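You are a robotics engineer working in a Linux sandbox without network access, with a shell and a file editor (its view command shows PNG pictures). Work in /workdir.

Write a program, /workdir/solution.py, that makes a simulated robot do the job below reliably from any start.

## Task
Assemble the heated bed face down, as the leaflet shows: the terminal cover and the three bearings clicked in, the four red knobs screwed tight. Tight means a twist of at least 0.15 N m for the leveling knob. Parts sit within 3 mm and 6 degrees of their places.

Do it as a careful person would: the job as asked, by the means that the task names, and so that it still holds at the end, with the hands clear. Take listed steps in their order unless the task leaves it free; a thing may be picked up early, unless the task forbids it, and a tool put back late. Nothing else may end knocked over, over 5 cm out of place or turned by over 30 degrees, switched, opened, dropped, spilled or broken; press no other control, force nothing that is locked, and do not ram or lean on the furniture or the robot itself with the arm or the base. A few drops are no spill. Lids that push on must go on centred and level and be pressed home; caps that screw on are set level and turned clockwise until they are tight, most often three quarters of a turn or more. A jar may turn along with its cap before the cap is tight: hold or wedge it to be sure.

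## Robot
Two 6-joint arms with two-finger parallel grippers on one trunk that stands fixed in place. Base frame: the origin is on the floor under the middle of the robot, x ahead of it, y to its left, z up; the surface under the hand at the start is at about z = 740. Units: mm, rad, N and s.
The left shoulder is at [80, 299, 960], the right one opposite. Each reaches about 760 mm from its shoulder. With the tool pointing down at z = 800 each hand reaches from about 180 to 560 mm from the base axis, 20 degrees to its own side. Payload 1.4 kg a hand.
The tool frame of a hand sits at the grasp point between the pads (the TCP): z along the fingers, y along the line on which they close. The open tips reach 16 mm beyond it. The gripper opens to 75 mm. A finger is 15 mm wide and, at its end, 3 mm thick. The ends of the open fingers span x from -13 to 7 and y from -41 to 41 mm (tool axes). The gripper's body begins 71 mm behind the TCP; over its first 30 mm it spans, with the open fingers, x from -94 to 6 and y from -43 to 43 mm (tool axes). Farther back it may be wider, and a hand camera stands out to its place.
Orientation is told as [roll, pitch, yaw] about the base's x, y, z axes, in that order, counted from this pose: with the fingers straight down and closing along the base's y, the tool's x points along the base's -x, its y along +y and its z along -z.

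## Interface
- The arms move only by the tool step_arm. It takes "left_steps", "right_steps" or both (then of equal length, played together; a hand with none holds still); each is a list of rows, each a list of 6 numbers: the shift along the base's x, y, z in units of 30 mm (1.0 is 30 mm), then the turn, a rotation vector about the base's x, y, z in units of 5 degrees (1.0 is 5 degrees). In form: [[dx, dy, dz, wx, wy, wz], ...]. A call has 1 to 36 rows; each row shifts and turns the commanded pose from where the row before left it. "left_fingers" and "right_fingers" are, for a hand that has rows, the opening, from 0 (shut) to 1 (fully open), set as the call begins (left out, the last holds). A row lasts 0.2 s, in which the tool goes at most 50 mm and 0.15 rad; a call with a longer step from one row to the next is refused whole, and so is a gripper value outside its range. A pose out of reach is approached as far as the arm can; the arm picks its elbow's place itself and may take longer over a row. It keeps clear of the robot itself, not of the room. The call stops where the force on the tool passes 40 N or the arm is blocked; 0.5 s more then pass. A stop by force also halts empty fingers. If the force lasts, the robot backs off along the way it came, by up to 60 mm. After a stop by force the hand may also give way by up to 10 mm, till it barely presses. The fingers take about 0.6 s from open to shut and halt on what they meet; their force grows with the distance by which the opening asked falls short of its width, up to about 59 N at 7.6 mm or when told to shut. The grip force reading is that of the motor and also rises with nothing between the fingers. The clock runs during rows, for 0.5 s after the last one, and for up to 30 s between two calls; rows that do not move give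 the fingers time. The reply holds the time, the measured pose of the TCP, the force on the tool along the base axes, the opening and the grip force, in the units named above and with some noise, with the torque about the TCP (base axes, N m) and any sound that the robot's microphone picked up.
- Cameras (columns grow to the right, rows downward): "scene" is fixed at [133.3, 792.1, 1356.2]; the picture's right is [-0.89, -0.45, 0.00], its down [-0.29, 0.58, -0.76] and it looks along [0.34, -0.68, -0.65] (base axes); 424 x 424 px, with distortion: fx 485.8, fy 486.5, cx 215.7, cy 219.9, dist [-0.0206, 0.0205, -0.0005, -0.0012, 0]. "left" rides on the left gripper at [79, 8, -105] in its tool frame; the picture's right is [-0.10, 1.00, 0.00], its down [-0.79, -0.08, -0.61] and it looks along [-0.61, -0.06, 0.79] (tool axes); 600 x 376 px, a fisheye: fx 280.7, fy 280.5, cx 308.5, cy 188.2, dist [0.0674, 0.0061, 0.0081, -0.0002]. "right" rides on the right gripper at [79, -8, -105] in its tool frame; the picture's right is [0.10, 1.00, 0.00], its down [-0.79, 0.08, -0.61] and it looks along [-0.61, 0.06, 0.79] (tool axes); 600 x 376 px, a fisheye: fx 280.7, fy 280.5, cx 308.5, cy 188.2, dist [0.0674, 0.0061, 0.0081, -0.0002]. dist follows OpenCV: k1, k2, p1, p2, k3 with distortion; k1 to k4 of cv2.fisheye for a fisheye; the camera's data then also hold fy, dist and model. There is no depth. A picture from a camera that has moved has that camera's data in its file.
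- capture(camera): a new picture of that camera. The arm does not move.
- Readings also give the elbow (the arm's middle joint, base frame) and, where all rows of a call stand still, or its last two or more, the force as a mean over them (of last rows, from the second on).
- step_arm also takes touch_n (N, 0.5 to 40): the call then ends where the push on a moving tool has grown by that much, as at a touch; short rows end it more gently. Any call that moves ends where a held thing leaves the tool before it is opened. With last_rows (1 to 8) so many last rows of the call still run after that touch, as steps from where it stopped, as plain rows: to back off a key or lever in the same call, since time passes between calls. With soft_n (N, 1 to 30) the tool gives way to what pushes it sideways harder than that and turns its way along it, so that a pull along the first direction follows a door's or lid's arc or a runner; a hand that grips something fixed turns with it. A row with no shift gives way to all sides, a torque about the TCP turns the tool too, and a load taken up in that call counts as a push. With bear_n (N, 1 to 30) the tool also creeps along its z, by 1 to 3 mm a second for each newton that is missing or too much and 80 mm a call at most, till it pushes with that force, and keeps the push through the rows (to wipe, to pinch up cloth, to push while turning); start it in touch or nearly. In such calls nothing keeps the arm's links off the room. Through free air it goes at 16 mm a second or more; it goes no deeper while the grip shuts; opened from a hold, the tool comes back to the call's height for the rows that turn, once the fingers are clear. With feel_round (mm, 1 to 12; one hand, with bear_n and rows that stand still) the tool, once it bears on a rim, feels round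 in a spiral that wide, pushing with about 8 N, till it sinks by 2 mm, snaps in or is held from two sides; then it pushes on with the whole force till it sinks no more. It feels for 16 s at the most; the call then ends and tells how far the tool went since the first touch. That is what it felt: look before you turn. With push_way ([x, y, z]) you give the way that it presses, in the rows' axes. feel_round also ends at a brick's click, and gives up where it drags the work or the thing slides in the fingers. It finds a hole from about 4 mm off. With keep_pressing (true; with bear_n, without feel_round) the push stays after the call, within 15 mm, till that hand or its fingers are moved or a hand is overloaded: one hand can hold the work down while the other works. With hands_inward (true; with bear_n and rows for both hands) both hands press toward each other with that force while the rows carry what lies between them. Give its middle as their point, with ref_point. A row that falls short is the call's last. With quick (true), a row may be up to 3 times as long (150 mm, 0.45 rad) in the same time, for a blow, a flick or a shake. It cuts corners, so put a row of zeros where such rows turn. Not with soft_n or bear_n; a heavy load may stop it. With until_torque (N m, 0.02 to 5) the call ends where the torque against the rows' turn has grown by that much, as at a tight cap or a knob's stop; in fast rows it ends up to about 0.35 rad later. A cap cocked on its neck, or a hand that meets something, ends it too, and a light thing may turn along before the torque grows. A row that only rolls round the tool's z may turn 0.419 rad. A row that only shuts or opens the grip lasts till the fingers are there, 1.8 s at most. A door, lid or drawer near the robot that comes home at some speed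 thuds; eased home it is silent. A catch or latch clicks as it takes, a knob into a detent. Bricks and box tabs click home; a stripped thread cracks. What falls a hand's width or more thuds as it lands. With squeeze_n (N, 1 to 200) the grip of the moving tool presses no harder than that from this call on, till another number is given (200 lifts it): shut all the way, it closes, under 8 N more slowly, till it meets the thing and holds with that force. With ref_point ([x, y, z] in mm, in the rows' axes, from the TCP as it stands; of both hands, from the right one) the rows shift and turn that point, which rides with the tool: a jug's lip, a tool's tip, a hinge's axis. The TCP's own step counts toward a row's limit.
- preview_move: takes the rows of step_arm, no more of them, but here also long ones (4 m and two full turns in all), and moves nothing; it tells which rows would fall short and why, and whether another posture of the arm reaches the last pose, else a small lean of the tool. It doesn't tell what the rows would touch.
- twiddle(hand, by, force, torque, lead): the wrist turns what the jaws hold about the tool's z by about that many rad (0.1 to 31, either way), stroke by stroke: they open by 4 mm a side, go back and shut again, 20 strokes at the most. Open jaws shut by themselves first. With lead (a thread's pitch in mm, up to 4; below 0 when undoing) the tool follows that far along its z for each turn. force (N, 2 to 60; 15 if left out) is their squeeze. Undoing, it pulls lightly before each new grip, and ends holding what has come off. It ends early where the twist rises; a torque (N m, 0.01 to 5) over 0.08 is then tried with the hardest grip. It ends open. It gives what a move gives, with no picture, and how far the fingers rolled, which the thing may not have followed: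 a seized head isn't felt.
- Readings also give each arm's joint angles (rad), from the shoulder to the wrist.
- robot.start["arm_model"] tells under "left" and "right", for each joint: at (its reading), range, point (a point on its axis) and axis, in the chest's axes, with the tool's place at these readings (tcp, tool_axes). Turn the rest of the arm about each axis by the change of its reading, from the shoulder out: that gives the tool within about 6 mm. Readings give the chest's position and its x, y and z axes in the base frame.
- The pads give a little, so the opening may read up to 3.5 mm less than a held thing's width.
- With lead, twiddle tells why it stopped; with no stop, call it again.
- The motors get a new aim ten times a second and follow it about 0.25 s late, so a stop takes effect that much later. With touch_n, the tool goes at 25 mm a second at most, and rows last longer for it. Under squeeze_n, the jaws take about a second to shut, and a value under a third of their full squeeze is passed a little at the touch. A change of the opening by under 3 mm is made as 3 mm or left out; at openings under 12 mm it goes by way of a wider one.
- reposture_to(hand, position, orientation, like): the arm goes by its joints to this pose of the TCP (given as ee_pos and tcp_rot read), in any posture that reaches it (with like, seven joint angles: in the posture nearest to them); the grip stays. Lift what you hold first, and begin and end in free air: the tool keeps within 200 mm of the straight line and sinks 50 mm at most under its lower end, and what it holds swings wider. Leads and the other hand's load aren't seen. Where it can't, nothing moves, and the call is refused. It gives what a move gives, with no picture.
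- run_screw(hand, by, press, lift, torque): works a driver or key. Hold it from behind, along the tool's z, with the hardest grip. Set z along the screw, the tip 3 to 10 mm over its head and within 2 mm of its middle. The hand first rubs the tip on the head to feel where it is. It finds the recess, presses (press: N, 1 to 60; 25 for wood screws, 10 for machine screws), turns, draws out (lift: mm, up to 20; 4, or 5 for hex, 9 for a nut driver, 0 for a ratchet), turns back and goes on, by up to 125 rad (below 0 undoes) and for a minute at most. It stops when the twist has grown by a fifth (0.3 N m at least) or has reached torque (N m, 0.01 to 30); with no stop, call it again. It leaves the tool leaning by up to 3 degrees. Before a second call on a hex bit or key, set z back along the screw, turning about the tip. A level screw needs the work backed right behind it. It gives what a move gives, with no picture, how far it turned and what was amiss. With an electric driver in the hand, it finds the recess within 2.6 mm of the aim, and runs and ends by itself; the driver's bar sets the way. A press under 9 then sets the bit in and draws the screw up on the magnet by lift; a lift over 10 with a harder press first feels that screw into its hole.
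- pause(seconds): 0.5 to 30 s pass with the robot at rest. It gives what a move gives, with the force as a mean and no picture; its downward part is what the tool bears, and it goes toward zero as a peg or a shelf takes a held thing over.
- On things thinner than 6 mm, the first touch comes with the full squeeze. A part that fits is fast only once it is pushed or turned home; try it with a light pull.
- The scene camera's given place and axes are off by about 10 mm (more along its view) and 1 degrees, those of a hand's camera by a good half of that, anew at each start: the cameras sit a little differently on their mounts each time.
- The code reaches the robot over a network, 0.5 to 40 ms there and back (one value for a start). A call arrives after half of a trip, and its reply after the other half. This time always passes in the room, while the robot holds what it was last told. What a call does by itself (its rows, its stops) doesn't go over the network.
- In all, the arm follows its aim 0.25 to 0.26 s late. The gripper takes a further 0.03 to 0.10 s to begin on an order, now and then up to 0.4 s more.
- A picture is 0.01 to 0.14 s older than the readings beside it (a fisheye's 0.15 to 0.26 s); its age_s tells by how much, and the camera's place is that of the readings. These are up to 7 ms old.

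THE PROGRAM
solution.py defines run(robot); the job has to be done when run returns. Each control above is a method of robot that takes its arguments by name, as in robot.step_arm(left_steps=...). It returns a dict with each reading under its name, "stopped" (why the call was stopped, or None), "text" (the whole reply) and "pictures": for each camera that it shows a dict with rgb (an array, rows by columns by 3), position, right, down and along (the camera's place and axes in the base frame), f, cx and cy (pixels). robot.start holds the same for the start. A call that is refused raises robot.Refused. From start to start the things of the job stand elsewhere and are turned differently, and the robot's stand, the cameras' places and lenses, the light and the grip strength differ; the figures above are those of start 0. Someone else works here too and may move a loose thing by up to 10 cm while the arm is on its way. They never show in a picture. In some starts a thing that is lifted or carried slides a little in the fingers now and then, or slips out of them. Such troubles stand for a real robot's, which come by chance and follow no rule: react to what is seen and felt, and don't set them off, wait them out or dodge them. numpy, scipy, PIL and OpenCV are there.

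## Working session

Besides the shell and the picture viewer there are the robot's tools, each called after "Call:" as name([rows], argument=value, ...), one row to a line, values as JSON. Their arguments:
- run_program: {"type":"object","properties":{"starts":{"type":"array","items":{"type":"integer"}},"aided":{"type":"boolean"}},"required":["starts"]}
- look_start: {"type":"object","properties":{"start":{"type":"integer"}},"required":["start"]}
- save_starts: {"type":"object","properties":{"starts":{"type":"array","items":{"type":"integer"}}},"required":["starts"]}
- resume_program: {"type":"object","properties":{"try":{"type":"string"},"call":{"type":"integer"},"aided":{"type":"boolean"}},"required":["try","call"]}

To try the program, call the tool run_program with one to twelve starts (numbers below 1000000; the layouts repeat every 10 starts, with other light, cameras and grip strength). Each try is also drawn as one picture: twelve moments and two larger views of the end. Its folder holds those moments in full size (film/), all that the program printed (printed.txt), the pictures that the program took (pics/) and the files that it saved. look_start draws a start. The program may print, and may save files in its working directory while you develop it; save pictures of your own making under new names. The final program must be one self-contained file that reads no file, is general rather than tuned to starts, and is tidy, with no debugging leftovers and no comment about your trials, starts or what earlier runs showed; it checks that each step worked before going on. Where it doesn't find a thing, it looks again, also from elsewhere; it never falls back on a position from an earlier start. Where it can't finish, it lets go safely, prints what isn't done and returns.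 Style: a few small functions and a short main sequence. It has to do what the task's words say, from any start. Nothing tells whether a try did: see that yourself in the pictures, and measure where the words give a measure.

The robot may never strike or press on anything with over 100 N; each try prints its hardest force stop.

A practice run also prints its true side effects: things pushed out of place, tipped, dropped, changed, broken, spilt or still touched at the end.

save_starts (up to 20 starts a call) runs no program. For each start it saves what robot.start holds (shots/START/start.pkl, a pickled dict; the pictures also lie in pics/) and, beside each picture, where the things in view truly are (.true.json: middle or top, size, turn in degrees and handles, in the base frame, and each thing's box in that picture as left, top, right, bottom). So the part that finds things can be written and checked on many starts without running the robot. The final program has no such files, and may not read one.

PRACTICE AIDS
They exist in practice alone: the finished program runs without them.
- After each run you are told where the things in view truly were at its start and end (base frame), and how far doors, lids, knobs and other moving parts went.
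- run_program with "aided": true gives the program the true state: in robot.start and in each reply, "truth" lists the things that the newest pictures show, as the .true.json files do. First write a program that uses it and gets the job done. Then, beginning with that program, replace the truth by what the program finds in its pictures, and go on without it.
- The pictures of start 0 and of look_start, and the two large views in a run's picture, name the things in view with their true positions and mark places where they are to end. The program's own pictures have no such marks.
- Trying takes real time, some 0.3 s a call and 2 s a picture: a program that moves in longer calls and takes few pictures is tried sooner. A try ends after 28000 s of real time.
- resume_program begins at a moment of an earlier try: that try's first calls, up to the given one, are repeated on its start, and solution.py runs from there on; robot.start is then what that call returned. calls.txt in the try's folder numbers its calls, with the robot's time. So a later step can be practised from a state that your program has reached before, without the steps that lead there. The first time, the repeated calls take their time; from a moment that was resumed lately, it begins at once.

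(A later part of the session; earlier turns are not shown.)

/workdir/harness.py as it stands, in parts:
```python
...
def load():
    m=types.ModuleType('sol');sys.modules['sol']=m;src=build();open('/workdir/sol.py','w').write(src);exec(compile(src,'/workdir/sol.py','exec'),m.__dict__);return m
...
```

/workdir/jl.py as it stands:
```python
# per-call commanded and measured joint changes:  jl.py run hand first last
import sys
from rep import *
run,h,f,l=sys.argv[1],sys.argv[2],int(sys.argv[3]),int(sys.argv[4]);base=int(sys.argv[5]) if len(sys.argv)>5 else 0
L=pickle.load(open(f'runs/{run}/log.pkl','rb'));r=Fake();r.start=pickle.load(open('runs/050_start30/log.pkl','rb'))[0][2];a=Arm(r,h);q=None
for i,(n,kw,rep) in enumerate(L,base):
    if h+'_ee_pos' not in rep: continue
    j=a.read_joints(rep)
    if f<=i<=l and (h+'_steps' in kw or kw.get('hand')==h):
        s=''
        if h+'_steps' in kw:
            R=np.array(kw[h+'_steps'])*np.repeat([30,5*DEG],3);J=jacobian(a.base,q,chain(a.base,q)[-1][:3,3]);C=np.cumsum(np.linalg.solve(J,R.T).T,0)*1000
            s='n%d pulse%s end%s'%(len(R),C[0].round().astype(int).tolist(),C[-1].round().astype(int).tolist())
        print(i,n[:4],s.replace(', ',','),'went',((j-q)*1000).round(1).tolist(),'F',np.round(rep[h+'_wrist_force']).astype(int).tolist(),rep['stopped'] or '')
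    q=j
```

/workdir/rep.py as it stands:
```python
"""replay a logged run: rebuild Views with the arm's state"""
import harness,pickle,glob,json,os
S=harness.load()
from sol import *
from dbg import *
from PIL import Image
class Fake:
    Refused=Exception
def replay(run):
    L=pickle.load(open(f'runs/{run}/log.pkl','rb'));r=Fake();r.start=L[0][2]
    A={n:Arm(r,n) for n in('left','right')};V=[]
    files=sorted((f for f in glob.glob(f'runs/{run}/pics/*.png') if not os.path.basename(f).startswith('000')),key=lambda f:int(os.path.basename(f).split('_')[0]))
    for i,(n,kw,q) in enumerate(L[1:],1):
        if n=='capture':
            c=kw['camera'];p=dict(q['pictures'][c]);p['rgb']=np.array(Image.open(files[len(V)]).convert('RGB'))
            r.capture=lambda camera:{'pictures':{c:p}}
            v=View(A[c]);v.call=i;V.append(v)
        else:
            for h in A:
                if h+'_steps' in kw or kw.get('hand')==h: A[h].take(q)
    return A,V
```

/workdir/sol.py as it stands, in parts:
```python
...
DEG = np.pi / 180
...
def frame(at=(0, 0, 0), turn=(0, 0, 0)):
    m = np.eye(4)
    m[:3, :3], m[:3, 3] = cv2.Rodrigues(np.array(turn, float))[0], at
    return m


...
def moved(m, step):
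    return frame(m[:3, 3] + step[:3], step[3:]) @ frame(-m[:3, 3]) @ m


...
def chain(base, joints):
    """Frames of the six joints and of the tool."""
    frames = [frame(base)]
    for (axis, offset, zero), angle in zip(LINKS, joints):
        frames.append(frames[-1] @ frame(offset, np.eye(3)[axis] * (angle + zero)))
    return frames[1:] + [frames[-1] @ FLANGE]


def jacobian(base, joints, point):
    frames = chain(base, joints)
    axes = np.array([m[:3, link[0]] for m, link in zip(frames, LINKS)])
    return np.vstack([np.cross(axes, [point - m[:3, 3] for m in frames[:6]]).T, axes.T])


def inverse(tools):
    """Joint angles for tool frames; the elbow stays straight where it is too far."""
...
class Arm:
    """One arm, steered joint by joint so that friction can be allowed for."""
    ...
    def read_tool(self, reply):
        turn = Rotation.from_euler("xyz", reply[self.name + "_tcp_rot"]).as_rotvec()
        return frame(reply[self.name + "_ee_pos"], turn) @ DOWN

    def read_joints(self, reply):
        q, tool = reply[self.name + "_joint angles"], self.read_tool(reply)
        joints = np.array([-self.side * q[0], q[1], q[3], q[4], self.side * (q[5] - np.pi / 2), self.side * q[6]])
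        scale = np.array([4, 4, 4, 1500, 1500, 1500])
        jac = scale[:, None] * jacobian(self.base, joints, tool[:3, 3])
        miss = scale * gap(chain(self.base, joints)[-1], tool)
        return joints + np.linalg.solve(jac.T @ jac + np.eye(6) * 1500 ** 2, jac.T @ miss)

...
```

```bash
cd /workdir && cat p3_things.py p4_calib.py
```

```text
# ---------------------------------------------------------------- the things
# Each thing's frame lies in the middle of its underside, as it stands on the table.

CORNERS = np.array([(1, 1), (-1, 1), (-1, -1), (1, -1)], float)
SCREWS, TERMINAL, HOLDERS = 75.33 * CORNERS, (0, 75), [(-28.2, 36.1), (28.2, 36.1), (0, -36.1)]
BED_TOP, PLATE_TOP = 4.0, 3.0
LIME = [block(34, 13.7, PLATE_TOP, 24.8)] + [box for at in np.array(HOLDERS) for box in (
    [block(53.1, 23, PLATE_TOP, 5, at)] + [block(3, 23, PLATE_TOP, 9, at + (x, 0)) for x in (-25.05, 25.05)]
    + [block(8.2, 3.4, PLATE_TOP, 15.8, at + corner * (19, 9.8)) for corner in CORNERS])]
SHAPES = {
    "cover": [block(31.6, 21.6, 0, 13.45)], "spacer": [cylinder(7.96, 0.3, 17.65)], "knob": [cylinder(18, 2.2, 12.6)],
    "bearing": [cylinder(7.5, -22.5, 22.5)[:, [2, 0, 1]] + (0, 0, 7.5)],
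    "carriage": [block(112, 100, 0, PLATE_TOP), block(104, 94, 0, 16), LIME[0]] + [
        np.vstack([cylinder(9.25, 0, PLATE_TOP, 12, screw * share) for share in (0.55, 1)]) for screw in SCREWS],
    "bed": [block(180, 180, 0, BED_TOP), block(24, 14, 0, 14, TERMINAL)] + [cylinder(2, 0, 46, 8, at) for at in SCREWS]}


def bed_outline(eye):
    """The rim, which is only roughly seen where its side mirrors the table, and the white line near it."""
    rim, line = plate(90 * CORNERS, BED_TOP, eye), loop(np.c_[86.55 * CORNERS, np.full(4, BED_TOP)])
    near = rim[:, 0, 2] == 0
    return [(rim[~near], "dull"), (rim[near] + (0, 0, 2), "rough"), (line + 0.03 * (line[:, ::-1] - line), "line")]


def plate_outline(eye):
    """The carriage's plate with its four round-ended arms."""
    angles = np.linspace(-40.4, 139.6, 9) * DEG
    quarter = np.vstack([(56, 38.15), SCREWS[0] + 9.25 * np.c_[np.cos(angles), np.sin(angles)], (41.5, 50.05)])
    rim = np.vstack([quarter, quarter[::-1] * (-1, 1), -quarter, quarter[::-1] * (1, -1)])
    return [(plate(rim, PLATE_TOP, eye), "dull")]


def knob_outline(eye):
    """The scalloped rim, low where it faces the eye and high where it doesn't, and the brass nut."""
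    rim = loop(ring(1, 0, 72) * (18.05 - abs(np.sin(np.arange(72) * np.pi / 6)))[:, None])
    middle = rim.mean(1)[:, :2]
    facing = ((eye[:2] - middle) * middle).sum(1) / norm(middle, axis=1) / norm(eye[:2] - middle, axis=1)
    rim[..., 2] = np.where(facing > 0, 2.2, 12.6)[:, None]
    return [(rim[abs(facing) > 0.3], "red"), (loop(ring(3.85, 12.55)), "brass")]


def bearing_outline(eye):
    """The band of the steel that doesn't mirror the table, and the dark end if it is in view."""
    angles, sight = np.arange(0, 360, 3) * DEG, ((0, 0, 7.5) - eye) / norm((0, 0, 7.5) - eye)
    facing = sight[1] * np.cos(angles) + sight[2] * np.sin(angles)
    sky = angles[(facing < 0) & (sight[2] > 2 * facing * np.sin(angles))]
    band = silhouette(np.array([(x, 7.5 * np.cos(angle), 7.5 + 7.5 * np.sin(angle)) for x in (-22.5, 22.5)
                                for angle in np.linspace(sky[0], sky[-1], 7)]), eye)
    if abs(eye[0]) < 22.5 + 0.25 * norm(eye):
        return [(band, "dull")]
    end = ring(6.5, 22.5 * np.sign(eye[0]))[:, [2, 0, 1]] + (0, 0, 7.5)
    return [(band[(band[..., 0] * eye[0] < 0).any(1)], "dull"), (silhouette(end, eye), "dark")]


OUTLINES = {"cover": lambda eye: [(silhouette(SHAPES["cover"][0], eye), "teal")],
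            "spacer": lambda eye: [(silhouette(SHAPES["spacer"][0], eye), "red")],
            "carriage": lambda eye: [(cluster(LIME, eye), "lime")],
            "knob": knob_outline, "bearing": bearing_outline, "bed": bed_outline}


# ---------------------------------------------------------------- finding them

ON_TABLE = (15, 15, 1, 0.005, 0.005, 0.3)
PATCH_SIZES = {"cover": (17, 36), "spacer": (11, 27), "knob": (20, 45), "bearing": (13, 34)}


def best_fit(view, outline, guess, yaws, spread, reach):
    return max((fit(view, outline, guess @ spin(2, yaw * DEG), spread, reach) for yaw in yaws), key=lambda f: f[1])


def colour_mask(rgb, kind):
    red, green, blue = np.moveaxis(rgb, -1, 0)
    reddish = red - 1.6 * green > 12
    return {"knob": reddish & (green < 0.29 * red), "spacer": reddish & (green >= 0.29 * red),
            "cover": (green - red > 25) & (blue > 0.72 * green),
            "carriage": (green > red + 10) & (red > 0.55 * green) & (blue < 0.5 * green),
            "bearing": (red - blue < 0.25 * red) & (abs(green - red) < 25)}[kind]


def patches(view, kind):
    """Patches of the kind's colour: their points just over the table, their size, and the share of wood round them."""
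    rgb = view.rgb
    mask = (colour_mask(rgb, kind) & (view.hidden == 0)).astype(np.uint8)
    mask = cv2.morphologyEx(cv2.morphologyEx(mask, cv2.MORPH_CLOSE, np.ones((3, 3))), cv2.MORPH_OPEN, np.ones((2, 2)))
    count, labels, stats, _ = cv2.connectedComponentsWithStats(mask)
    wood, found = is_wood(rgb), []
    for label in range(1, count):
        if 15 < stats[label, cv2.CC_STAT_AREA] < 9000:
            patch = (labels == label).astype(np.uint8)
            around = cv2.dilate(patch, np.ones((11, 11))) > cv2.dilate(patch, np.ones((5, 5)))
            points = view.on_plane(np.argwhere(patch)[:, ::-1], TABLE + 8)
            distance = norm(points.mean(0) - view.camera[:3, 3])
            if distance < 750 and (view.hidden[around] > 0).mean() < 0.15:
                found.append((points, np.sqrt(len(points)) * distance / view.focal[0], wood[around].mean()))
    return found


def sight(view, kind):
    """Frames of the loose things of a kind that a picture shows, each with how well it fits."""
    if kind == "carriage":
        return sight_carriage(view)
    found = []
    for points, size, wood in patches(view, kind):
        if PATCH_SIZES[kind][0] < size < PATCH_SIZES[kind][1] and wood > 0.4:
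            yaws = {"spacer": [0], "knob": [0, 15]}.get(kind, range(0, 180, 30))
            reach = np.clip(1200 / norm(points.mean(0) - view.camera[:3, 3]), 3, 8)
            found.append(best_fit(view, OUTLINES[kind], level(*points.mean(0)[:2]), yaws, ON_TABLE, reach))
    return [(place, share) for place, share in found if share > 0.6]


def sight_carriage(view):
    """The carriage, from the outline of its plate round the lime holders."""
    lime = [points for points, size, _ in patches(view, "carriage") if size > 10]
    found = []
    for points in sorted(lime, key=len)[-2:]:
        near = np.vstack([other for other in lime if norm(other.mean(0) - points.mean(0)) < 90])
        guess = level(*(near.min(0) + near.max(0))[:2] / 2)
        place, share = best_fit(view, plate_outline, guess, range(0, 90, 15), ON_TABLE, 14)
        if share > 0.4:
            found.append(best_fit(view, OUTLINES["carriage"], place, range(0, 360, 90), (2, 2, 1, 0.005, 0.005, 0.03), 3))
    return [(place, share) for place, share in found if share > 0.55]


def sight_bed(view):
    """The bed: a square that isn't wood with wood all round it, and the terminal on one side."""
    pixels = view.pixels(GRID)
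    free = view.free(pixels).astype(np.float32)
    wood = is_wood(view.colours(pixels)) * free
    best = (0, None)
    for yaw in np.arange(0, 90, 10) * DEG:
        spots = np.stack(np.meshgrid(*[np.arange(-42, 43) * CELL] * 2, indexing="ij"), -1) @ spin(2, yaw)[:2, :2]
        inside, border = (np.float32(part / part.sum()) for part in
                          (abs(spots).max(-1) < 85, abs(abs(spots).max(-1) - 107) < 12))
        score = cv2.filter2D(free - wood, -1, inside) + cv2.filter2D(wood, -1, border)
        x, y, _ = GRID[np.unravel_index(score.argmax(), score.shape)]
        best = max(best, (score.max(), level(x, y, yaw)), key=lambda pair: pair[0])
    if best[0] < 1.35:
        return []
    place, _ = fit(view, bed_outline, best[1], (20, 20, 20, 0.06, 0.06, 0.15), 12)
    place, share = fit(view, bed_outline, upright(place), ON_TABLE, 5)
    turned = [place @ spin(2, k * np.pi / 2) for k in range(4)]
    green = [(view.colours(view.pixels(apply(m, block(12, 6, 10, 10, TERMINAL)))) @ TINTS["teal"]).mean() for m in turned]
    return [(turned[np.argmax(green)], share)] if share > 0.5 and max(green) > 20 else []


def survey(arm, shift=0):
    """Pictures of the arm's half of the table; a shift gives other points of view."""
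    views = []
    for swing, tilt, out in ((22, 0, 280), (20, 10, 430), (-10, 14, 470), (-36, 14, 470), (-42, 0, 300), (-10, 0, 270)):
        above = frame(arm.base * (1, 1, 0)) @ spin(2, (swing + 6 * shift) * DEG * arm.side)
        arm.travel(above @ frame((out, 0, TABLE + 200 - 25 * shift)) @ spin(1, -tilt * DEG) @ DOWN, 75)
        views.append(View(arm))
    return views


def gather(views, kind):
    """Where these pictures show things of a kind, the surest first."""
    seen = [(place, share / norm(place[:3, 3] - view.camera[:3, 3])) for view in views for place, share in sight(view, kind)]
    things = []
    for place, weight in sorted(seen, key=lambda pair: -pair[1]):
        same = [thing for thing in things if norm(thing[0][:2, 3] - place[:2, 3]) < 18]
        if same:
            same[0][1] += weight
        else:
            things.append([place, weight])
    return [upright(place) for place, _ in sorted(things, key=lambda thing: -thing[1])]


# ---------------------------------------------------------------- maps of the table

CELL = 4.0
GRID = np.stack(np.meshgrid(np.arange(100, 900, CELL), np.arange(-700, 700, CELL), [TABLE], indexing="ij"), -1)[:, :, 0]


def cells(points):
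    """Rows and columns of the map under these points."""
    spots = np.clip(np.round((points[..., :2] - GRID[0, 0, :2]) / CELL), 0, np.array(GRID.shape[:2]) - 1).astype(int)
    return spots[..., 0], spots[..., 1]


def spanned(points):
    """The cells within the hull of these points."""
    hull = cv2.convexHull(np.stack(cells(points)[::-1], -1).astype(np.int32))
    return cv2.fillConvexPoly(np.zeros(GRID.shape[:2], np.uint8), hull, 1) > 0


def distance_from(mask):
    return cv2.distanceTransform((~mask).astype(np.uint8), cv2.DIST_L2, 5) * CELL


def corners_of(kind, place):
    return apply(place, np.vstack(SHAPES[kind]))


def relief(things):
    """How high these things stand over each cell."""
    heights = np.zeros(GRID.shape[:2])
    for kind, place in things:
        for body in SHAPES[kind]:
            heights = np.maximum(heights, spanned(apply(place, body)) * (apply(place, body)[:, 2].max() - TABLE))
    return heights


def bare_wood(view):
    """The cells that a picture shows to be bare."""
    pixels = view.pixels(GRID)
    return view.free(pixels) & is_wood(view.colours(pixels)) & (norm(GRID - view.camera[:3, 3], axis=-1) < 700)
# ---------------------------------------------------------------- calibration

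ERROR_SPREAD = np.r_[0.02, 0.02, 0.02, 0.05, 0.05, 0.05, 10, 10, 4, 0.003, 0.003, 4, 4, 9, 0.008, 0.008, 0.008]


def adjust(arm, sightings, tips, bed, doubt):
    """Fit the arm's errors to views of the bed and of the fingertips; returns where the bed lies."""
    def place(x):
        return bed @ frame((doubt * x[17], doubt * x[18], 0), (0, 0, doubt * x[19] / 100))

    def misses(x):
        errors, rows = x[:17] * ERROR_SPREAD, [x]
        for view, seen in sightings:
            found = arm.tool(view.joints, view.way, errors) @ arm.eye(errors) @ seen
            rows.append(gap(place(x), found) / np.repeat([0.6, 0.0025], 3))
        if tips is not None:
            rows.append((sightings[0][0].project(apply(inv(arm.eye(errors)), TIPS)) - tips).ravel() / 0.3)
        return np.concatenate(rows)

    x = least_squares(misses, np.r_[arm.errors / ERROR_SPREAD, 0, 0, 0], loss="soft_l1", f_scale=2, xtol=1e-3).x
    arm.errors = x[:17] * ERROR_SPREAD
    return place(x)


def aimed(arm, spot, distance, tilt, roll, lean=0.0, row=-0.3):
    """A tool frame from which the camera sees the spot at that distance, clear of the fingers."""
    out = spot[:2] - arm.base[:2]
    turn = spin(2, np.arctan2(out[1], out[0])) @ spin(1, -tilt) @ spin(0, lean) @ spin(2, roll) @ DOWN
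    sight = apply(arm.eye(), distance * np.array([0, np.sin(row), np.cos(row)]))
    return frame(spot) @ turn @ frame(-sight)


def find_bed(arm, known):
    """Look round till the bed is in view; returns about where it lies, and the pictures."""
    for shift in range(3):
        views = survey(arm, shift)
        beds = [found for view in views for found in sight_bed(view)]
        if beds or known is not None:
            return upright(max(beds, key=lambda found: found[1])[0]) if beds else known, views
    raise Trouble("the bed was not found")


def calibrate(arm, known):
    """Look at the bed from many sides to learn where the arm truly is; returns where the bed lies.

    Where the other arm has placed the bed already (known), this arm takes that place over.
    """
    (bed, views), sightings, scatter = find_bed(arm, known), [], np.random.default_rng(0)
    for roll in np.array([0, -25, -60, -100, -80, -40, -10, 10, 50, 80, 100, 60, 20, 0]) * DEG * arm.side:
        for _ in range(60):
            tool = aimed(arm, bed[:3, 3], scatter.uniform(220, 360), scatter.uniform(0, 0.7), roll,
                         scatter.uniform(-0.35, 0.35), scatter.uniform(-0.35, -0.15))
            if np.isfinite(arm.strain(tool)) and min(tool[2, 3], (tool @ arm.eye())[2, 3] - 30) > TABLE + 85:
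                break
        else:
            continue
        arm.travel(tool)
        view = View(arm)
        views.append(view)
        found, share = fit(view, bed_outline, bed, (30, 30, 15, 0.08, 0.08, 0.15), 14 if sightings[2:] else 40)
        if share > 0.45:
            sightings.append((view, inv(view.camera) @ found))
            bed = adjust(arm, sightings, fingertips(views), bed, 30)
    if len(sightings) < 6:
        raise Trouble("the bed was seen too seldom to calibrate the %s arm" % arm.name)
    return bed if known is None else adjust(arm, sightings, fingertips(views), known, 0)
```

```bash
cd /workdir; ls runs | tail -15
```

```text
049_start37
049_start38
049_start39
050_start30
050_start31
050_start32
050_start33
050_start34
050_start35
050_start36
050_start37
050_start38
050_start39
051_start30
051_start33
```

```bash
cd /workdir && cat runs/051_start30/o.txt | cut -c1-170 | tail -42; python jl.py 051_start30 left 285 330
```

```text
245  locate bed [-1.4,4.,-0.1,0.,-0.1,0.6] 0.91 w39.6 T[416, 10, 763] y-90 t0
248  locate bed [-1.1,-0.6,-0.3,0.,-0.1,-0.] 0.92 w23.7 T[416, 11, 763] y-90 t0
254   look [1.3,1.6,0.2,0.,-0.1,-0.2] 0.90
254 == step 2 t 410 real 296
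254 MOVE cover left cost 2.3 tilt 20 roll -35 w32 [529. 438.] -> [503.  14. 744.] t 410 real 296
256  locate cover [-0.9,-1.4,-0.,-0.,0.,-0.4] 1.00 w47.7 T[523, 428, 747] y69 t0
263  locate cover [-1.6,0.4,-0.1,0.,0.,0.2] 1.00 w31.2 T[523, 427, 747] y69 t0
265   load [-0.2,-0.,0.1,-0.,1.,-0.1] 0.88 shift 0.3 w31.2
265   look [1.8,2.3,-0.1,0.1,-0.1,0.3] 0.95
267   load [-0.5,-0.,0.3,-0.2,-0.2,0.] 0.97 shift 0.2 w31.2
267   look [-1.5,-2.1,-0.1,-0.,-0.1,-0.2] 0.98
281   load [-0.8,-0.,0.6,-0.2,0.,-0.2] 0.76 shift 0.3 w31.2
281   look [0.2,0.7,0.,-0.,-0.1,0.1] 0.96
281   miss [ 0.15 -0.92] h 1.6 -0.1,1.6,0.1]
294   load [-0.7,-0.,0.5,-0.3,0.7,-0.1] 0.90 shift 0.3 w31.2
294   look [0.2,-0.2,0.2,0.1,-0.1,-0.1] 0.97
294   miss [-0.49  0.53] h 3.1 0.7,2.6,0.2]
307   load [-0.6,-0.1,0.5,-0.1,0.6,-0.4] 0.84 shift 0.3 w31.2
307   look [-0.7,-0.,0.,-0.,-0.1,0.] 0.97
307   miss [ 3.27 -1.25] h 4.7 1.4,3.4,-0.]
310  DAB 0 0 2.2 F[-10, 7, 6] T0.04 w31.2/34 dq[0, 49, 15, -2, -3, -2]  
325   load [-0.7,-0.,0.6,-0.1,0.9,-0.2] 0.94 shift 0.3 w31.2
325   look [0.5,0.2,-0.1,0.,-0.1,-0.1] 0.97
325   miss [-1.57  0.71] h 4.4 1.9,5.3,0.1]
338   load [-0.6,-0.1,0.4,-0.1,-0.3,-0.1] 0.87 shift 0.3 w31.2
338   look [-0.2,0.4,-0.3,0.,-0.,0.] 0.97
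338   miss [ 3.51 -2.42] h 9.4 1.2,4.3,0.]
351   load [-0.8,-0.1,0.8,-0.3,0.3,-0.1] 0.97 shift 0.3 w31.2
351   look [-0.1,-0.1,-0.,0.,-0.1,0.] 0.98
351   miss [ 1.05 -0.4 ] h 3.2 1.9,5.6,-0.]
353  DAB -1 0 8.1 F[-11, 6, 2] T0.02 w31.2/35 dq[0, 25, 6, 7, -2, 2]  
354  seated [-0.7,0.7,0.6,2.7,6.6,-0.] F[-10, 7, 7] T0.02 w31.2/35 dq[0, 50, 25, -7, -2, 2]  
358   look [0.1,-0.4,0.,0.,-0.1,-0.1] 0.89
358  placed [-0.1,-0.5,0.9,0.,0.,0.] 0.96 T[492, 5, 752] y89 t0
366   press 8 [-0.7  0.4  1. ] F[4, -1, 8] T0.0 w4.5/0 dq[1, 52, 18, 3, 2, 0]  
367   press 12 [-0.8  1.1  0. ] F[-3, 1, 12] T0.05 w4.5/0 dq[0, 75, 31, 3, 5, 1]  
368   press 16 [-0.8  1.3 -1.2] F[-2, 1, 15] T0.0 w4.5/0 dq[0, 100, 38, 8, 5, 1]  snap
370 == step 3 t 542 real 402
DONE



285 step n3 pulse[0,0,0,21,0,15] end[0,0,0,3,0,2] went [-0.5, 0.4, -3.2, 12.4, -0.2, 3.5] F [-5, 4, -1] 
286 step n3 pulse[-1,0,-3,5,17,20] end[-1,0,-3,5,2,7] went [0.7, 0.3, -1.7, 0.2, 0.2, 6.0] F [-7, 4, -2] 
287 step n3 pulse[1,0,-2,0,0,-20] end[1,0,-2,0,0,-7] went [0.4, -0.3, -3.6, -0.5, 0.1, -8.3] F [-4, 2, 0] 
288 step n3 pulse[0,28,-1,-2,-17,-18] end[0,5,-3,-1,-2,-6] went [-0.3, 2.3, -3.5, 0.7, -0.9, -4.3] F [-7, 6, 0] 
289 step n3 pulse[0,24,-2,22,2,18] end[0,1,-4,5,2,5] went [0.1, -0.7, -3.4, -0.1, 0.5, 4.0] F [-5, 4, 0] 
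290 step n3 pulse[0,26,-1,23,1,16] end[0,4,-3,5,1,3] went [0.3, 3.3, -10.6, 10.3, -0.4, 3.5] F [-8, 6, 0] 
291 step n3 pulse[0,27,-8,27,0,14] end[0,5,-11,9,0,1] went [-0.2, 10.9, -8.8, 17.5, 0.4, 1.7] F [-8, 5, 0] 
292 step n3 pulse[0,3,-9,-9,0,13] end[0,3,-9,9,0,0] went [-0.1, -0.1, -17.6, 1.3, 0.4, 3.2] F [-6, 3, -1] 
293 step n3 pulse[0,32,-15,30,0,-13] end[0,10,-18,12,0,0] went [-0.1, 10.5, -3.3, 14.7, 0.2, -1.7] F [-8, 6, -1] 
295 step n3 pulse[0,0,-3,-15,0,15] end[0,0,-3,2,0,3] went [-0.2, -0.5, -5.7, -1.0, -0.7, 0.0] F [-4, 2, 0] 
296 step n3 pulse[0,27,-4,21,-1,-15] end[0,4,-6,4,-1,-2] went [-0.2, 1.9, -5.3, 3.6, -0.0, 0.1] F [-6, 4, -1] 
297 step n3 pulse[0,26,-3,21,-1,-17] end[0,3,-5,4,0,-4] went [-0.6, 7.2, -13.5, 8.6, 0.3, -0.0] F [-8, 5, 0] 
298 step n3 pulse[0,30,-12,28,0,-19] end[-1,7,-14,11,0,-5] went [1.2, 17.1, -18.7, 16.4, -0.4, -7.4] F [-5, 2, -1] 
299 step n3 pulse[1,13,-19,30,0,21] end[1,13,-19,13,0,7] went [-0.2, 0.3, -9.2, 6.5, 0.8, 3.4] F [-5, 4, -1] 
300 step n3 pulse[0,0,-9,29,1,15] end[0,0,-9,11,1,2] went [0.5, 0.2, -18.7, 19.2, -0.4, 2.3] F [-2, 2, 1] 
301 step n3 pulse[1,33,-15,11,-18,-23] end[1,11,-19,12,-3,-10] went [-0.0, 18.8, -16.0, 2.4, -0.2, -3.5] F [-4, 3, 0] 
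302 step n3 pulse[0,8,-16,33,1,25] end[0,8,-16,14,1,12] went [-0.4, -0.2, -12.2, 16.6, -0.2, 3.4] F [-4, 2, -1] 
303 step n3 pulse[0,28,-10,28,0,9] end[0,5,-12,11,0,-3] went [0.6, 8.8, -2.4, 10.5, -0.2, 0.3] F [-6, 4, 0] 
304 step n3 pulse[1,3,-3,-17,-1,20] end[1,4,-2,0,0,7] went [-0.1, 0.0, 0.7, -2.8, 0.2, 3.3] F [0, 0, 1] 
305 step n3 pulse[0,0,1,-18,0,13] end[0,0,1,-1,0,0] went [-0.3, 0.1, -1.2, -3.6, -0.2, 2.8] F [-7, 5, 0] 
306 step n3 pulse[0,0,-1,-1,-17,-27] end[0,0,-1,-1,-2,-13] went [0.4, 0.9, -12.7, 1.7, -0.7, -9.8] F [-5, 4, 0] 
308 step n3 pulse[0,11,1,0,0,0] end[0,33,5,-2,0,0] went [-0.5, 11.1, 1.1, -0.7, 1.3, 0.1] F [-5, 3, 2] 
309 step n3 pulse[0,4,1,0,0,0] end[0,12,3,-1,0,0] went [0.2, 0.4, 0.6, -1.4, 0.0, -0.1] F [-4, 3, 4] 
310 step n3 pulse[0,4,1,-1,0,0] end[0,11,4,-2,0,0] went [-0.3, 2.8, -3.8, 2.8, 0.4, -0.7] F [-10, 7, 6] 
311 step n3 pulse[0,-13,-11,3,1,1] end[0,-43,-25,7,3,2] went [0.4, -1.6, -1.8, -0.0, 0.1, 0.6] F [-2, 2, 0] 
312 step n3 pulse[0,-36,2,-2,0,1] end[0,-10,-2,0,0,1] went [1.3, -1.4, 0.6, -0.6, -0.9, -0.7] F [2, -2, -1] 
313 step n3 pulse[1,-28,3,36,-25,17] end[1,-2,1,18,-10,4] went [0.3, 1.4, -9.3, 27.8, -7.0, 1.1] F [-4, 3, -1] 
314 step n3 pulse[0,6,-10,-12,-16,14] end[0,6,-9,5,-1,2] went [-0.1, 0.3, -2.0, -1.9, -1.4, 2.8] F [-3, 1, 0] 
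315 step n3 pulse[0,0,-2,3,2,18] end[0,0,-2,3,2,5] went [-0.2, 1.3, -10.4, 1.7, 1.4, 5.0] F [-7, 5, 0] 
316 step n3 pulse[0,1,-11,30,2,17] end[0,1,-11,12,1,4] went [0.0, 0.0, -2.2, 13.6, 0.2, 3.2] F [-7, 5, -1] 
317 step n3 pulse[0,0,-2,4,0,16] end[0,0,-2,4,0,3] went [0.1, 1.0, -23.2, 3.7, -0.6, 2.7] F [-9, 6, -1] 
318 step n3 pulse[0,0,19,-24,-1,-17] end[0,1,3,-5,-1,-5] went [0.0, -1.8, 3.2, -2.9, 0.6, -0.1] F [3, -1, 0] 
319 step n3 pulse[0,-3,22,-22,1,0] end[0,-2,6,-3,1,0] went [0.2, -0.5, 6.7, -4.2, -0.5, 0.0] F [-1, 0, 0] 
320 step n3 pulse[0,-1,20,-20,-1,0] end[0,-1,3,-1,-1,0] went [0.2, 1.3, 8.7, -5.0, 0.8, 0.2] F [-4, 2, -1] 
321 step n3 pulse[0,0,17,0,-17,-18] end[0,1,-2,0,-2,-5] went [0.1, 0.2, 0.2, 0.6, -0.3, -5.4] F [-5, 2, -1] 
322 step n3 pulse[0,-1,20,0,-18,-13] end[0,0,1,1,-3,-1] went [0.1, 0.7, -1.7, 4.7, -4.7, -4.3] F [-6, 4, 0] 
323 step n3 pulse[0,28,-7,26,-2,-16] end[0,5,-9,9,-2,-4] went [-0.5, 2.9, -2.8, 12.4, 0.9, 0.6] F [-6, 4, -1] 
324 step n3 pulse[-1,-2,-3,-13,1,-15] end[-1,-2,-3,4,1,-2] went [0.2, -0.4, -0.4, -0.5, -0.4, -4.2] F [-4, 2, -1] 
326 step n3 pulse[0,-1,0,-20,16,14] end[0,0,0,-3,2,1] went [0.6, 0.6, -2.1, 1.6, 0.1, 0.7] F [-5, 4, -1] 
327 step n3 pulse[1,28,1,-23,0,0] end[1,5,-2,-3,0,0] went [-0.3, 0.1, 0.0, -19.0, 0.4, -0.1] F [-8, 4, -1] 
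328 step n3 pulse[0,25,2,18,0,-14] end[0,2,0,0,0,-1] went [0.2, 7.0, 0.1, 12.0, -0.4, 0.1] F [-3, 1, 0] 
329 step n3 pulse[0,3,0,-19,0,-14] end[0,3,0,-2,0,-2] went [0.2, -0.7, 1.5, -3.1, 0.2, -0.2] F [2, -2, -1] 
330 step n3 pulse[0,-1,1,0,0,14] end[0,-1,2,0,0,2] went [-0.6, 0.7, -1.3, -1.5, 0.4, -0.3] F [-5, 4, 0] 
```

```bash
cd /workdir && cat rep.py && cat > t40.py <<'E'
import sys
from rep import *
run,h,f,l=sys.argv[1],sys.argv[2],int(sys.argv[3]),int(sys.argv[4])
L=pickle.load(open(f'runs/{run}/log.pkl','rb'));r=Fake();r.start=L[0][2];a=Arm(r,h);q=None
cmd=a.read_tool(L[0][2])
K=np.array([80,80,80,10,10,10])*1e3
for i,(n,kw,rep) in enumerate(L):
    if h+'_ee_pos' not in rep: continue
    j=a.read_joints(rep)
    if h+'_steps' in kw:
        for row in np.array(kw[h+'_steps'])*np.repeat([30,5*DEG],3): cmd=moved(cmd,row)
    if n=='reposture_to' and kw['hand']==h: cmd=a.read_tool(rep)
    if f<=i<=l and (h+'_steps' in kw or kw.get('hand')==h):
        qc=inverse(frame(-a.base)@cmd)
        J=jacobian(a.base,j,chain(a.base,j)[-1][:3,3]);w=np.r_[rep[h+'_wrist_force'],np.array(rep[h+'_torque'])*1e3]
        print(i,'cmd-q',((qc-j)*1000).round().astype(int).tolist(),'tau/K',(-J.T@w/K*1000).round().astype(int).tolist(),'went',((j-q)*1000).round().astype(int).tolist())
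    q=j
E
python t40.py 051_start30 left 225 322 | sed 's/, /,/g'
```

```text
"""replay a logged run: rebuild Views with the arm's state"""
import harness,pickle,glob,json,os
S=harness.load()
from sol import *
from dbg import *
from PIL import Image
class Fake:
    Refused=Exception
def replay(run):
    L=pickle.load(open(f'runs/{run}/log.pkl','rb'));r=Fake();r.start=L[0][2]
    A={n:Arm(r,n) for n in('left','right')};V=[]
    files=sorted((f for f in glob.glob(f'runs/{run}/pics/*.png') if not os.path.basename(f).startswith('000')),key=lambda f:int(os.path.basename(f).split('_')[0]))
    for i,(n,kw,q) in enumerate(L[1:],1):
        if n=='capture':
            c=kw['camera'];p=dict(q['pictures'][c]);p['rgb']=np.array(Image.open(files[len(V)]).convert('RGB'))
            r.capture=lambda camera:{'pictures':{c:p}}
            v=View(A[c]);v.call=i;V.append(v)
        else:
            for h in A:
                if h+'_steps' in kw or kw.get('hand')==h: A[h].take(q)
    return A,V
226 cmd-q [-3,4,-2,-3,3,3] tau/K [-2,-2,-1,0,-10,3] went [-90,-481,748,-26,7,-12]
228 cmd-q [1,5,0,-5,-1,-3] tau/K [1,-1,-1,0,5,0] went [546,-107,135,-24,11,14]
230 cmd-q [-1,12,-2,-7,-3,0] tau/K [1,-2,-11,-64,11,-14] went [611,-126,175,-54,6,-439]
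244 cmd-q [1,11,-18,-6,6,-1] tau/K [-1,-4,-6,-36,-1,5] went [-1054,849,-676,-558,253,1000]
246 cmd-q [0,11,-14,-3,6,0] tau/K [-4,-5,-7,-37,-9,3] went [6,50,51,-110,4,5]
247 cmd-q [1,11,-14,1,8,0] tau/K [8,-3,-6,-28,31,0] went [0,0,0,-4,-3,0]
249 cmd-q [1,7,-13,0,3,-2] tau/K [-1,-8,-6,-15,-3,2] went [0,0,-1,1,0,0]
250 cmd-q [-15,12,-21,-16,-3,7] tau/K [-19,-12,-24,-128,-26,26] went [-16,39,-82,68,11,8]
251 cmd-q [-3,10,-12,-3,3,0] tau/K [3,2,3,31,15,-11] went [4,0,-1,1,0,-2]
252 cmd-q [-3,10,-11,-11,-5,4] tau/K [-2,3,-6,-55,-6,10] went [0,0,-1,8,8,-4]
253 cmd-q [0,-3,-11,6,2,-1] tau/K [2,-2,5,49,7,-6] went [2,-39,-30,71,0,-1]
255 cmd-q [-11,-3,-1,-8,-2,4] tau/K [-7,-10,-12,-55,-16,-6] went [941,-92,124,54,-494,-1192]
257 cmd-q [-4,2,-2,-7,-3,2] tau/K [1,-4,-7,-40,4,-4] went [-11,51,46,-103,0,-4]
258 cmd-q [-5,2,-6,1,-1,2] tau/K [1,-10,-17,-90,-1,-14] went [0,0,0,0,-5,-2]
259 cmd-q [-4,2,-5,-8,-3,1] tau/K [1,-5,-10,-52,5,-11] went [0,0,0,11,2,0]
260 cmd-q [-4,1,-5,-7,-3,2] tau/K [-2,-2,-7,-45,-9,-6] went [-1,1,-1,0,0,-4]
261 cmd-q [-5,2,-6,-4,-3,1] tau/K [-4,-11,-19,-96,-8,-13] went [0,0,0,-4,0,0]
262 cmd-q [-4,3,-7,-2,-4,0] tau/K [3,3,3,9,6,2] went [0,-1,1,-1,1,1]
264 cmd-q [6,12,-25,8,2,0] tau/K [1,-20,-35,-190,1,19] went [-956,-83,-124,197,419,1236]
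266 cmd-q [0,7,-21,-3,1,-7] tau/K [-3,-18,-34,-214,-9,26] went [61,205,-226,24,-13,-37]
268 cmd-q [-3,5,-7,1,-1,-2] tau/K [4,4,3,14,13,-4] went [-1,12,2,-34,0,-5]
269 cmd-q [-1,8,-17,4,0,-3] tau/K [3,-15,-21,-119,6,8] went [2,10,-3,3,-10,0]
270 cmd-q [0,9,-19,-2,3,-3] tau/K [1,-16,-20,-102,-2,10] went [1,0,0,9,-8,0]
271 cmd-q [1,9,-19,0,1,-3] tau/K [0,-8,-14,-94,3,4] went [0,0,0,-2,0,0]
272 cmd-q [1,10,-20,0,3,-4] tau/K [1,-1,-3,-25,4,1] went [0,-1,0,0,-4,1]
273 cmd-q [1,9,-12,-2,3,-3] tau/K [-4,0,-1,-10,-7,-2] went [0,0,-7,0,1,0]
274 cmd-q [0,1,-12,-1,3,-2] tau/K [3,-10,-17,-104,7,4] went [1,14,-7,0,0,-13]
275 cmd-q [1,3,-19,3,3,3] tau/K [4,-21,-24,-121,16,14] went [0,0,-1,4,0,2]
276 cmd-q [1,2,-1,-11,3,4] tau/K [1,2,11,80,3,-6] went [0,0,-19,15,0,3]
277 cmd-q [0,4,-12,1,3,2] tau/K [1,-21,-37,-230,5,21] went [0,1,-8,9,0,3]
278 cmd-q [0,1,-15,-6,3,0] tau/K [0,-2,-2,-5,-1,-1] went [0,11,-6,11,0,3]
279 cmd-q [1,5,-19,-2,3,0] tau/K [-2,-13,-22,-142,-5,10] went [0,0,-1,0,0,3]
280 cmd-q [1,6,-20,-2,3,-1] tau/K [5,-16,-25,-152,14,13] went [0,0,0,0,0,2]
282 cmd-q [1,5,-19,-2,5,-1] tau/K [-1,-15,-27,-175,2,19] went [0,0,-2,0,2,-5]
283 cmd-q [1,6,-16,-2,3,-1] tau/K [2,-15,-22,-129,2,13] went [-1,0,-4,0,0,-7]
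284 cmd-q [0,6,-21,5,3,1] tau/K [8,-12,-10,-36,20,6] went [0,0,0,0,2,5]
285 cmd-q [1,5,-18,-5,3,0] tau/K [-2,-22,-29,-159,-3,20] went [-1,0,-3,12,0,3]
286 cmd-q [0,6,-19,0,5,1] tau/K [1,-28,-36,-198,1,22] went [1,0,-2,0,0,6]
287 cmd-q [0,6,-17,1,5,2] tau/K [5,-10,-16,-99,19,6] went [0,0,-4,-1,0,-8]
288 cmd-q [1,9,-17,0,3,0] tau/K [-5,-18,-33,-212,-10,22] went [0,2,-3,1,-1,-4]
289 cmd-q [1,11,-18,5,5,1] tau/K [-2,-13,-24,-156,-5,20] went [0,-1,-3,0,0,4]
290 cmd-q [0,11,-10,0,5,0] tau/K [0,-20,-36,-231,-2,29] went [0,3,-11,10,0,4]
291 cmd-q [1,5,-13,-8,5,0] tau/K [2,-24,-37,-229,8,17] went [0,11,-9,17,0,2]
292 cmd-q [1,8,-4,-1,5,-3] tau/K [6,-19,-25,-147,19,8] went [0,0,-18,1,0,3]
293 cmd-q [1,8,-19,-3,5,-1] tau/K [-2,-27,-39,-235,-5,23] went [0,10,-3,15,0,-2]
295 cmd-q [1,9,-17,0,6,1] tau/K [3,-14,-19,-117,6,13] went [0,-1,-6,-1,-1,0]
296 cmd-q [1,11,-17,1,5,-1] tau/K [1,-25,-33,-187,3,16] went [0,2,-5,4,0,0]
297 cmd-q [1,7,-9,-4,5,-5] tau/K [2,-25,-38,-238,9,23] went [-1,7,-13,9,0,0]
298 cmd-q [-1,-4,-4,-9,5,-3] tau/K [3,-17,-22,-131,10,9] went [1,17,-19,16,0,-7]
299 cmd-q [1,9,-15,-2,4,2] tau/K [-3,-21,-28,-163,-7,16] went [0,0,-9,7,1,3]
300 cmd-q [0,9,-6,-10,5,1] tau/K [-2,-1,-8,-73,-1,7] went [0,0,-19,19,0,2]
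301 cmd-q [1,2,-9,0,2,-6] tau/K [1,-12,-19,-125,-2,8] went [0,19,-16,2,0,-4]
302 cmd-q [1,10,-13,-2,3,2] tau/K [1,-15,-19,-116,4,13] went [0,0,-12,17,0,3]
303 cmd-q [0,7,-24,-2,3,-1] tau/K [1,-14,-24,-166,5,13] went [1,9,-2,11,0,0]
304 cmd-q [1,10,-27,1,3,3] tau/K [0,2,0,-19,0,3] went [0,0,1,-3,0,3]
305 cmd-q [1,10,-25,4,3,0] tau/K [-1,-21,-31,-202,1,20] went [0,0,-1,-4,0,3]
306 cmd-q [0,9,-13,2,2,-4] tau/K [-5,-12,-21,-145,-9,17] went [0,1,-13,2,-1,-10]
308 cmd-q [1,33,-14,2,0,-4] tau/K [-1,1,-13,-140,-1,16] went [-1,11,1,-1,1,0]
309 cmd-q [1,47,-14,4,0,-4] tau/K [1,14,-6,-125,5,9] went [0,0,1,-1,0,0]
310 cmd-q [1,58,-10,1,0,-3] tau/K [-2,9,-25,-291,2,26] went [0,3,-4,3,0,-1]
311 cmd-q [0,12,-25,4,3,-2] tau/K [-3,-5,-9,-58,-8,4] went [0,-2,-2,0,0,1]
312 cmd-q [-1,4,-27,4,4,0] tau/K [0,1,7,61,-3,-8] went [1,-1,1,-1,-1,-1]
313 cmd-q [0,1,-18,-5,1,3] tau/K [-4,-21,-24,-133,-10,15] went [0,1,-9,28,-7,1]
314 cmd-q [1,6,-25,2,2,2] tau/K [6,-7,-10,-66,11,-1] went [0,0,-2,-2,-1,3]
315 cmd-q [1,6,-17,3,2,2] tau/K [0,-21,-30,-196,-2,22] went [0,1,-10,2,1,5]
316 cmd-q [1,7,-26,1,3,3] tau/K [-1,-26,-34,-212,-2,26] went [0,0,-2,14,0,3]
317 cmd-q [0,6,-6,1,4,4] tau/K [4,-29,-40,-262,7,28] went [0,1,-23,4,-1,3]
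318 cmd-q [1,9,-6,-1,3,-1] tau/K [-6,7,10,61,-14,-6] went [0,-2,3,-3,1,0]
319 cmd-q [0,7,-6,0,4,-1] tau/K [3,1,0,-6,6,-6] went [0,0,7,-4,-1,0]
320 cmd-q [0,6,-12,4,2,-1] tau/K [0,-14,-18,-110,3,8] went [0,1,9,-5,1,0]
321 cmd-q [0,7,-14,4,1,-1] tau/K [4,-16,-21,-135,13,7] went [0,0,0,1,0,-5]
322 cmd-q [0,6,-11,0,3,2] tau/K [1,-14,-23,-164,5,16] went [0,1,-2,5,-5,-4]
```

```bash
cd /workdir && cat > t41.py <<'E'
import sys
from rep import *
for run in ['050_start%d'%k for k in range(30,40)]:
  L=pickle.load(open(f'runs/{run}/log.pkl','rb'));r=Fake();r.start=L[0][2]
  for h in('left','right'):
    a=Arm(r,h);q=a.joints;cmd=a.read_tool(L[0][2]);D=[]
    for i,(n,kw,rep) in enumerate(L):
        if h+'_ee_pos' not in rep: continue
        j=a.read_joints(rep)
        if h+'_steps' in kw:
            C=[]
            for row in np.array(kw[h+'_steps'])*np.repeat([30,5*DEG],3): cmd=moved(cmd,row);C.append(inverse(frame(-a.base)@cmd))
            if len(C)>3: D.append(np.r_[C[-2]-j,np.sign(C[-2]-C[-1]),C[-1]-j,j])
        q=j
    D=np.array(D);s=''
    for k in range(1,5):
        p,m=D[D[:,6+k]>0,k]*1e3,D[D[:,6+k]<0,k]*1e3
        s+=' | J%d mid %5.1f half %4.1f sd %3.1f'%(k,(np.median(p)+np.median(m))/2,(np.median(p)-np.median(m))/2,np.sqrt((p.var()+m.var())/2))
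    print(run[-2:],h[0],s)
E
python t41.py
```

```text
30 l  | J1 mid   0.4 half 18.5 sd 5.3 | J2 mid  -5.0 half 17.9 sd 5.3 | J3 mid   2.2 half 13.7 sd 5.2 | J4 mid  -1.7 half 11.3 sd 6.2
30 r  | J1 mid  -5.1 half 21.4 sd 4.6 | J2 mid   3.3 half 16.4 sd 4.3 | J3 mid  -4.1 half 11.6 sd 5.6 | J4 mid   1.3 half  8.5 sd 5.2
31 l  | J1 mid  -2.1 half 20.4 sd 5.5 | J2 mid  -2.0 half 11.8 sd 6.8 | J3 mid  -2.4 half 11.3 sd 6.2 | J4 mid   1.2 half 11.3 sd 5.9
31 r  | J1 mid  -4.9 half 22.2 sd 6.1 | J2 mid  -1.3 half 13.8 sd 8.7 | J3 mid  -0.4 half  9.3 sd 6.0 | J4 mid   1.5 half  8.8 sd 4.2
32 l  | J1 mid  -1.1 half 22.5 sd 2.9 | J2 mid  -2.5 half 15.2 sd 5.1 | J3 mid  -1.5 half 10.4 sd 4.4 | J4 mid   2.4 half 11.2 sd 4.9
32 r  | J1 mid   0.2 half 22.7 sd 3.2 | J2 mid  -1.8 half 15.7 sd 4.2 | J3 mid  -1.9 half  9.9 sd 3.7 | J4 mid  -1.7 half  9.3 sd 5.4
33 l  | J1 mid  -1.2 half 22.9 sd 5.7 | J2 mid  -0.4 half 12.8 sd 6.3 | J3 mid  -1.7 half  8.6 sd 4.4 | J4 mid   0.3 half 12.6 sd 5.0
33 r  | J1 mid  -3.1 half 23.8 sd 5.1 | J2 mid  -0.3 half 15.8 sd 8.1 | J3 mid  -2.6 half 10.2 sd 4.2 | J4 mid   0.7 half  8.9 sd 5.8
34 l  | J1 mid  -1.2 half 23.2 sd 7.5 | J2 mid  -1.7 half 16.7 sd 13.1 | J3 mid  -2.3 half 12.9 sd 8.0 | J4 mid   2.2 half 10.1 sd 5.8
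34 r  | J1 mid  -1.8 half 23.0 sd 8.0 | J2 mid  -1.2 half 16.9 sd 9.4 | J3 mid  -0.8 half 13.7 sd 8.1 | J4 mid  -0.7 half 10.7 sd 5.9
35 l  | J1 mid   0.3 half 19.7 sd 3.8 | J2 mid  -3.8 half 16.2 sd 4.7 | J3 mid  -1.2 half 14.1 sd 3.7 | J4 mid  -0.8 half  9.3 sd 6.3
35 r  | J1 mid  -2.6 half 20.8 sd 4.7 | J2 mid  -0.8 half 15.6 sd 5.6 | J3 mid   0.0 half 11.1 sd 5.4 | J4 mid   1.3 half 12.1 sd 5.7
36 l  | J1 mid  -1.2 half 22.4 sd 3.9 | J2 mid  -2.8 half 15.2 sd 5.3 | J3 mid  -0.6 half  9.4 sd 4.2 | J4 mid   0.7 half 11.4 sd 6.7
36 r  | J1 mid  -2.1 half 20.6 sd 4.7 | J2 mid   1.5 half 17.3 sd 8.5 | J3 mid  -2.8 half 12.2 sd 5.5 | J4 mid   1.3 half 10.0 sd 5.4
37 l  | J1 mid  -0.7 half 21.1 sd 9.5 | J2 mid  -2.5 half 16.6 sd 9.5 | J3 mid  -0.9 half 11.4 sd 5.3 | J4 mid   0.6 half 10.7 sd 4.4
37 r  | J1 mid   1.7 half 20.4 sd 5.3 | J2 mid  -5.9 half 15.9 sd 6.4 | J3 mid   0.7 half 12.1 sd 4.6 | J4 mid   1.4 half  9.3 sd 5.8
38 l  | J1 mid   1.0 half 24.3 sd 6.2 | J2 mid  -2.6 half 15.3 sd 7.1 | J3 mid  -2.9 half  9.6 sd 4.4 | J4 mid   2.7 half 11.1 sd 7.1
38 r  | J1 mid  -0.4 half 22.7 sd 5.2 | J2 mid  -6.3 half 17.0 sd 7.5 | J3 mid   1.6 half 14.0 sd 4.6 | J4 mid   0.6 half 11.1 sd 5.3
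39 l  | J1 mid   1.6 half 21.9 sd 7.7 | J2 mid  -2.3 half 15.2 sd 10.4 | J3 mid  -1.4 half 11.6 sd 5.8 | J4 mid  -1.3 half 10.2 sd 6.0
39 r  | J1 mid   1.0 half 20.7 sd 5.6 | J2 mid  -4.7 half 15.8 sd 9.0 | J3 mid   1.5 half 12.8 sd 7.5 | J4 mid   0.0 half  8.3 sd 5.9
```

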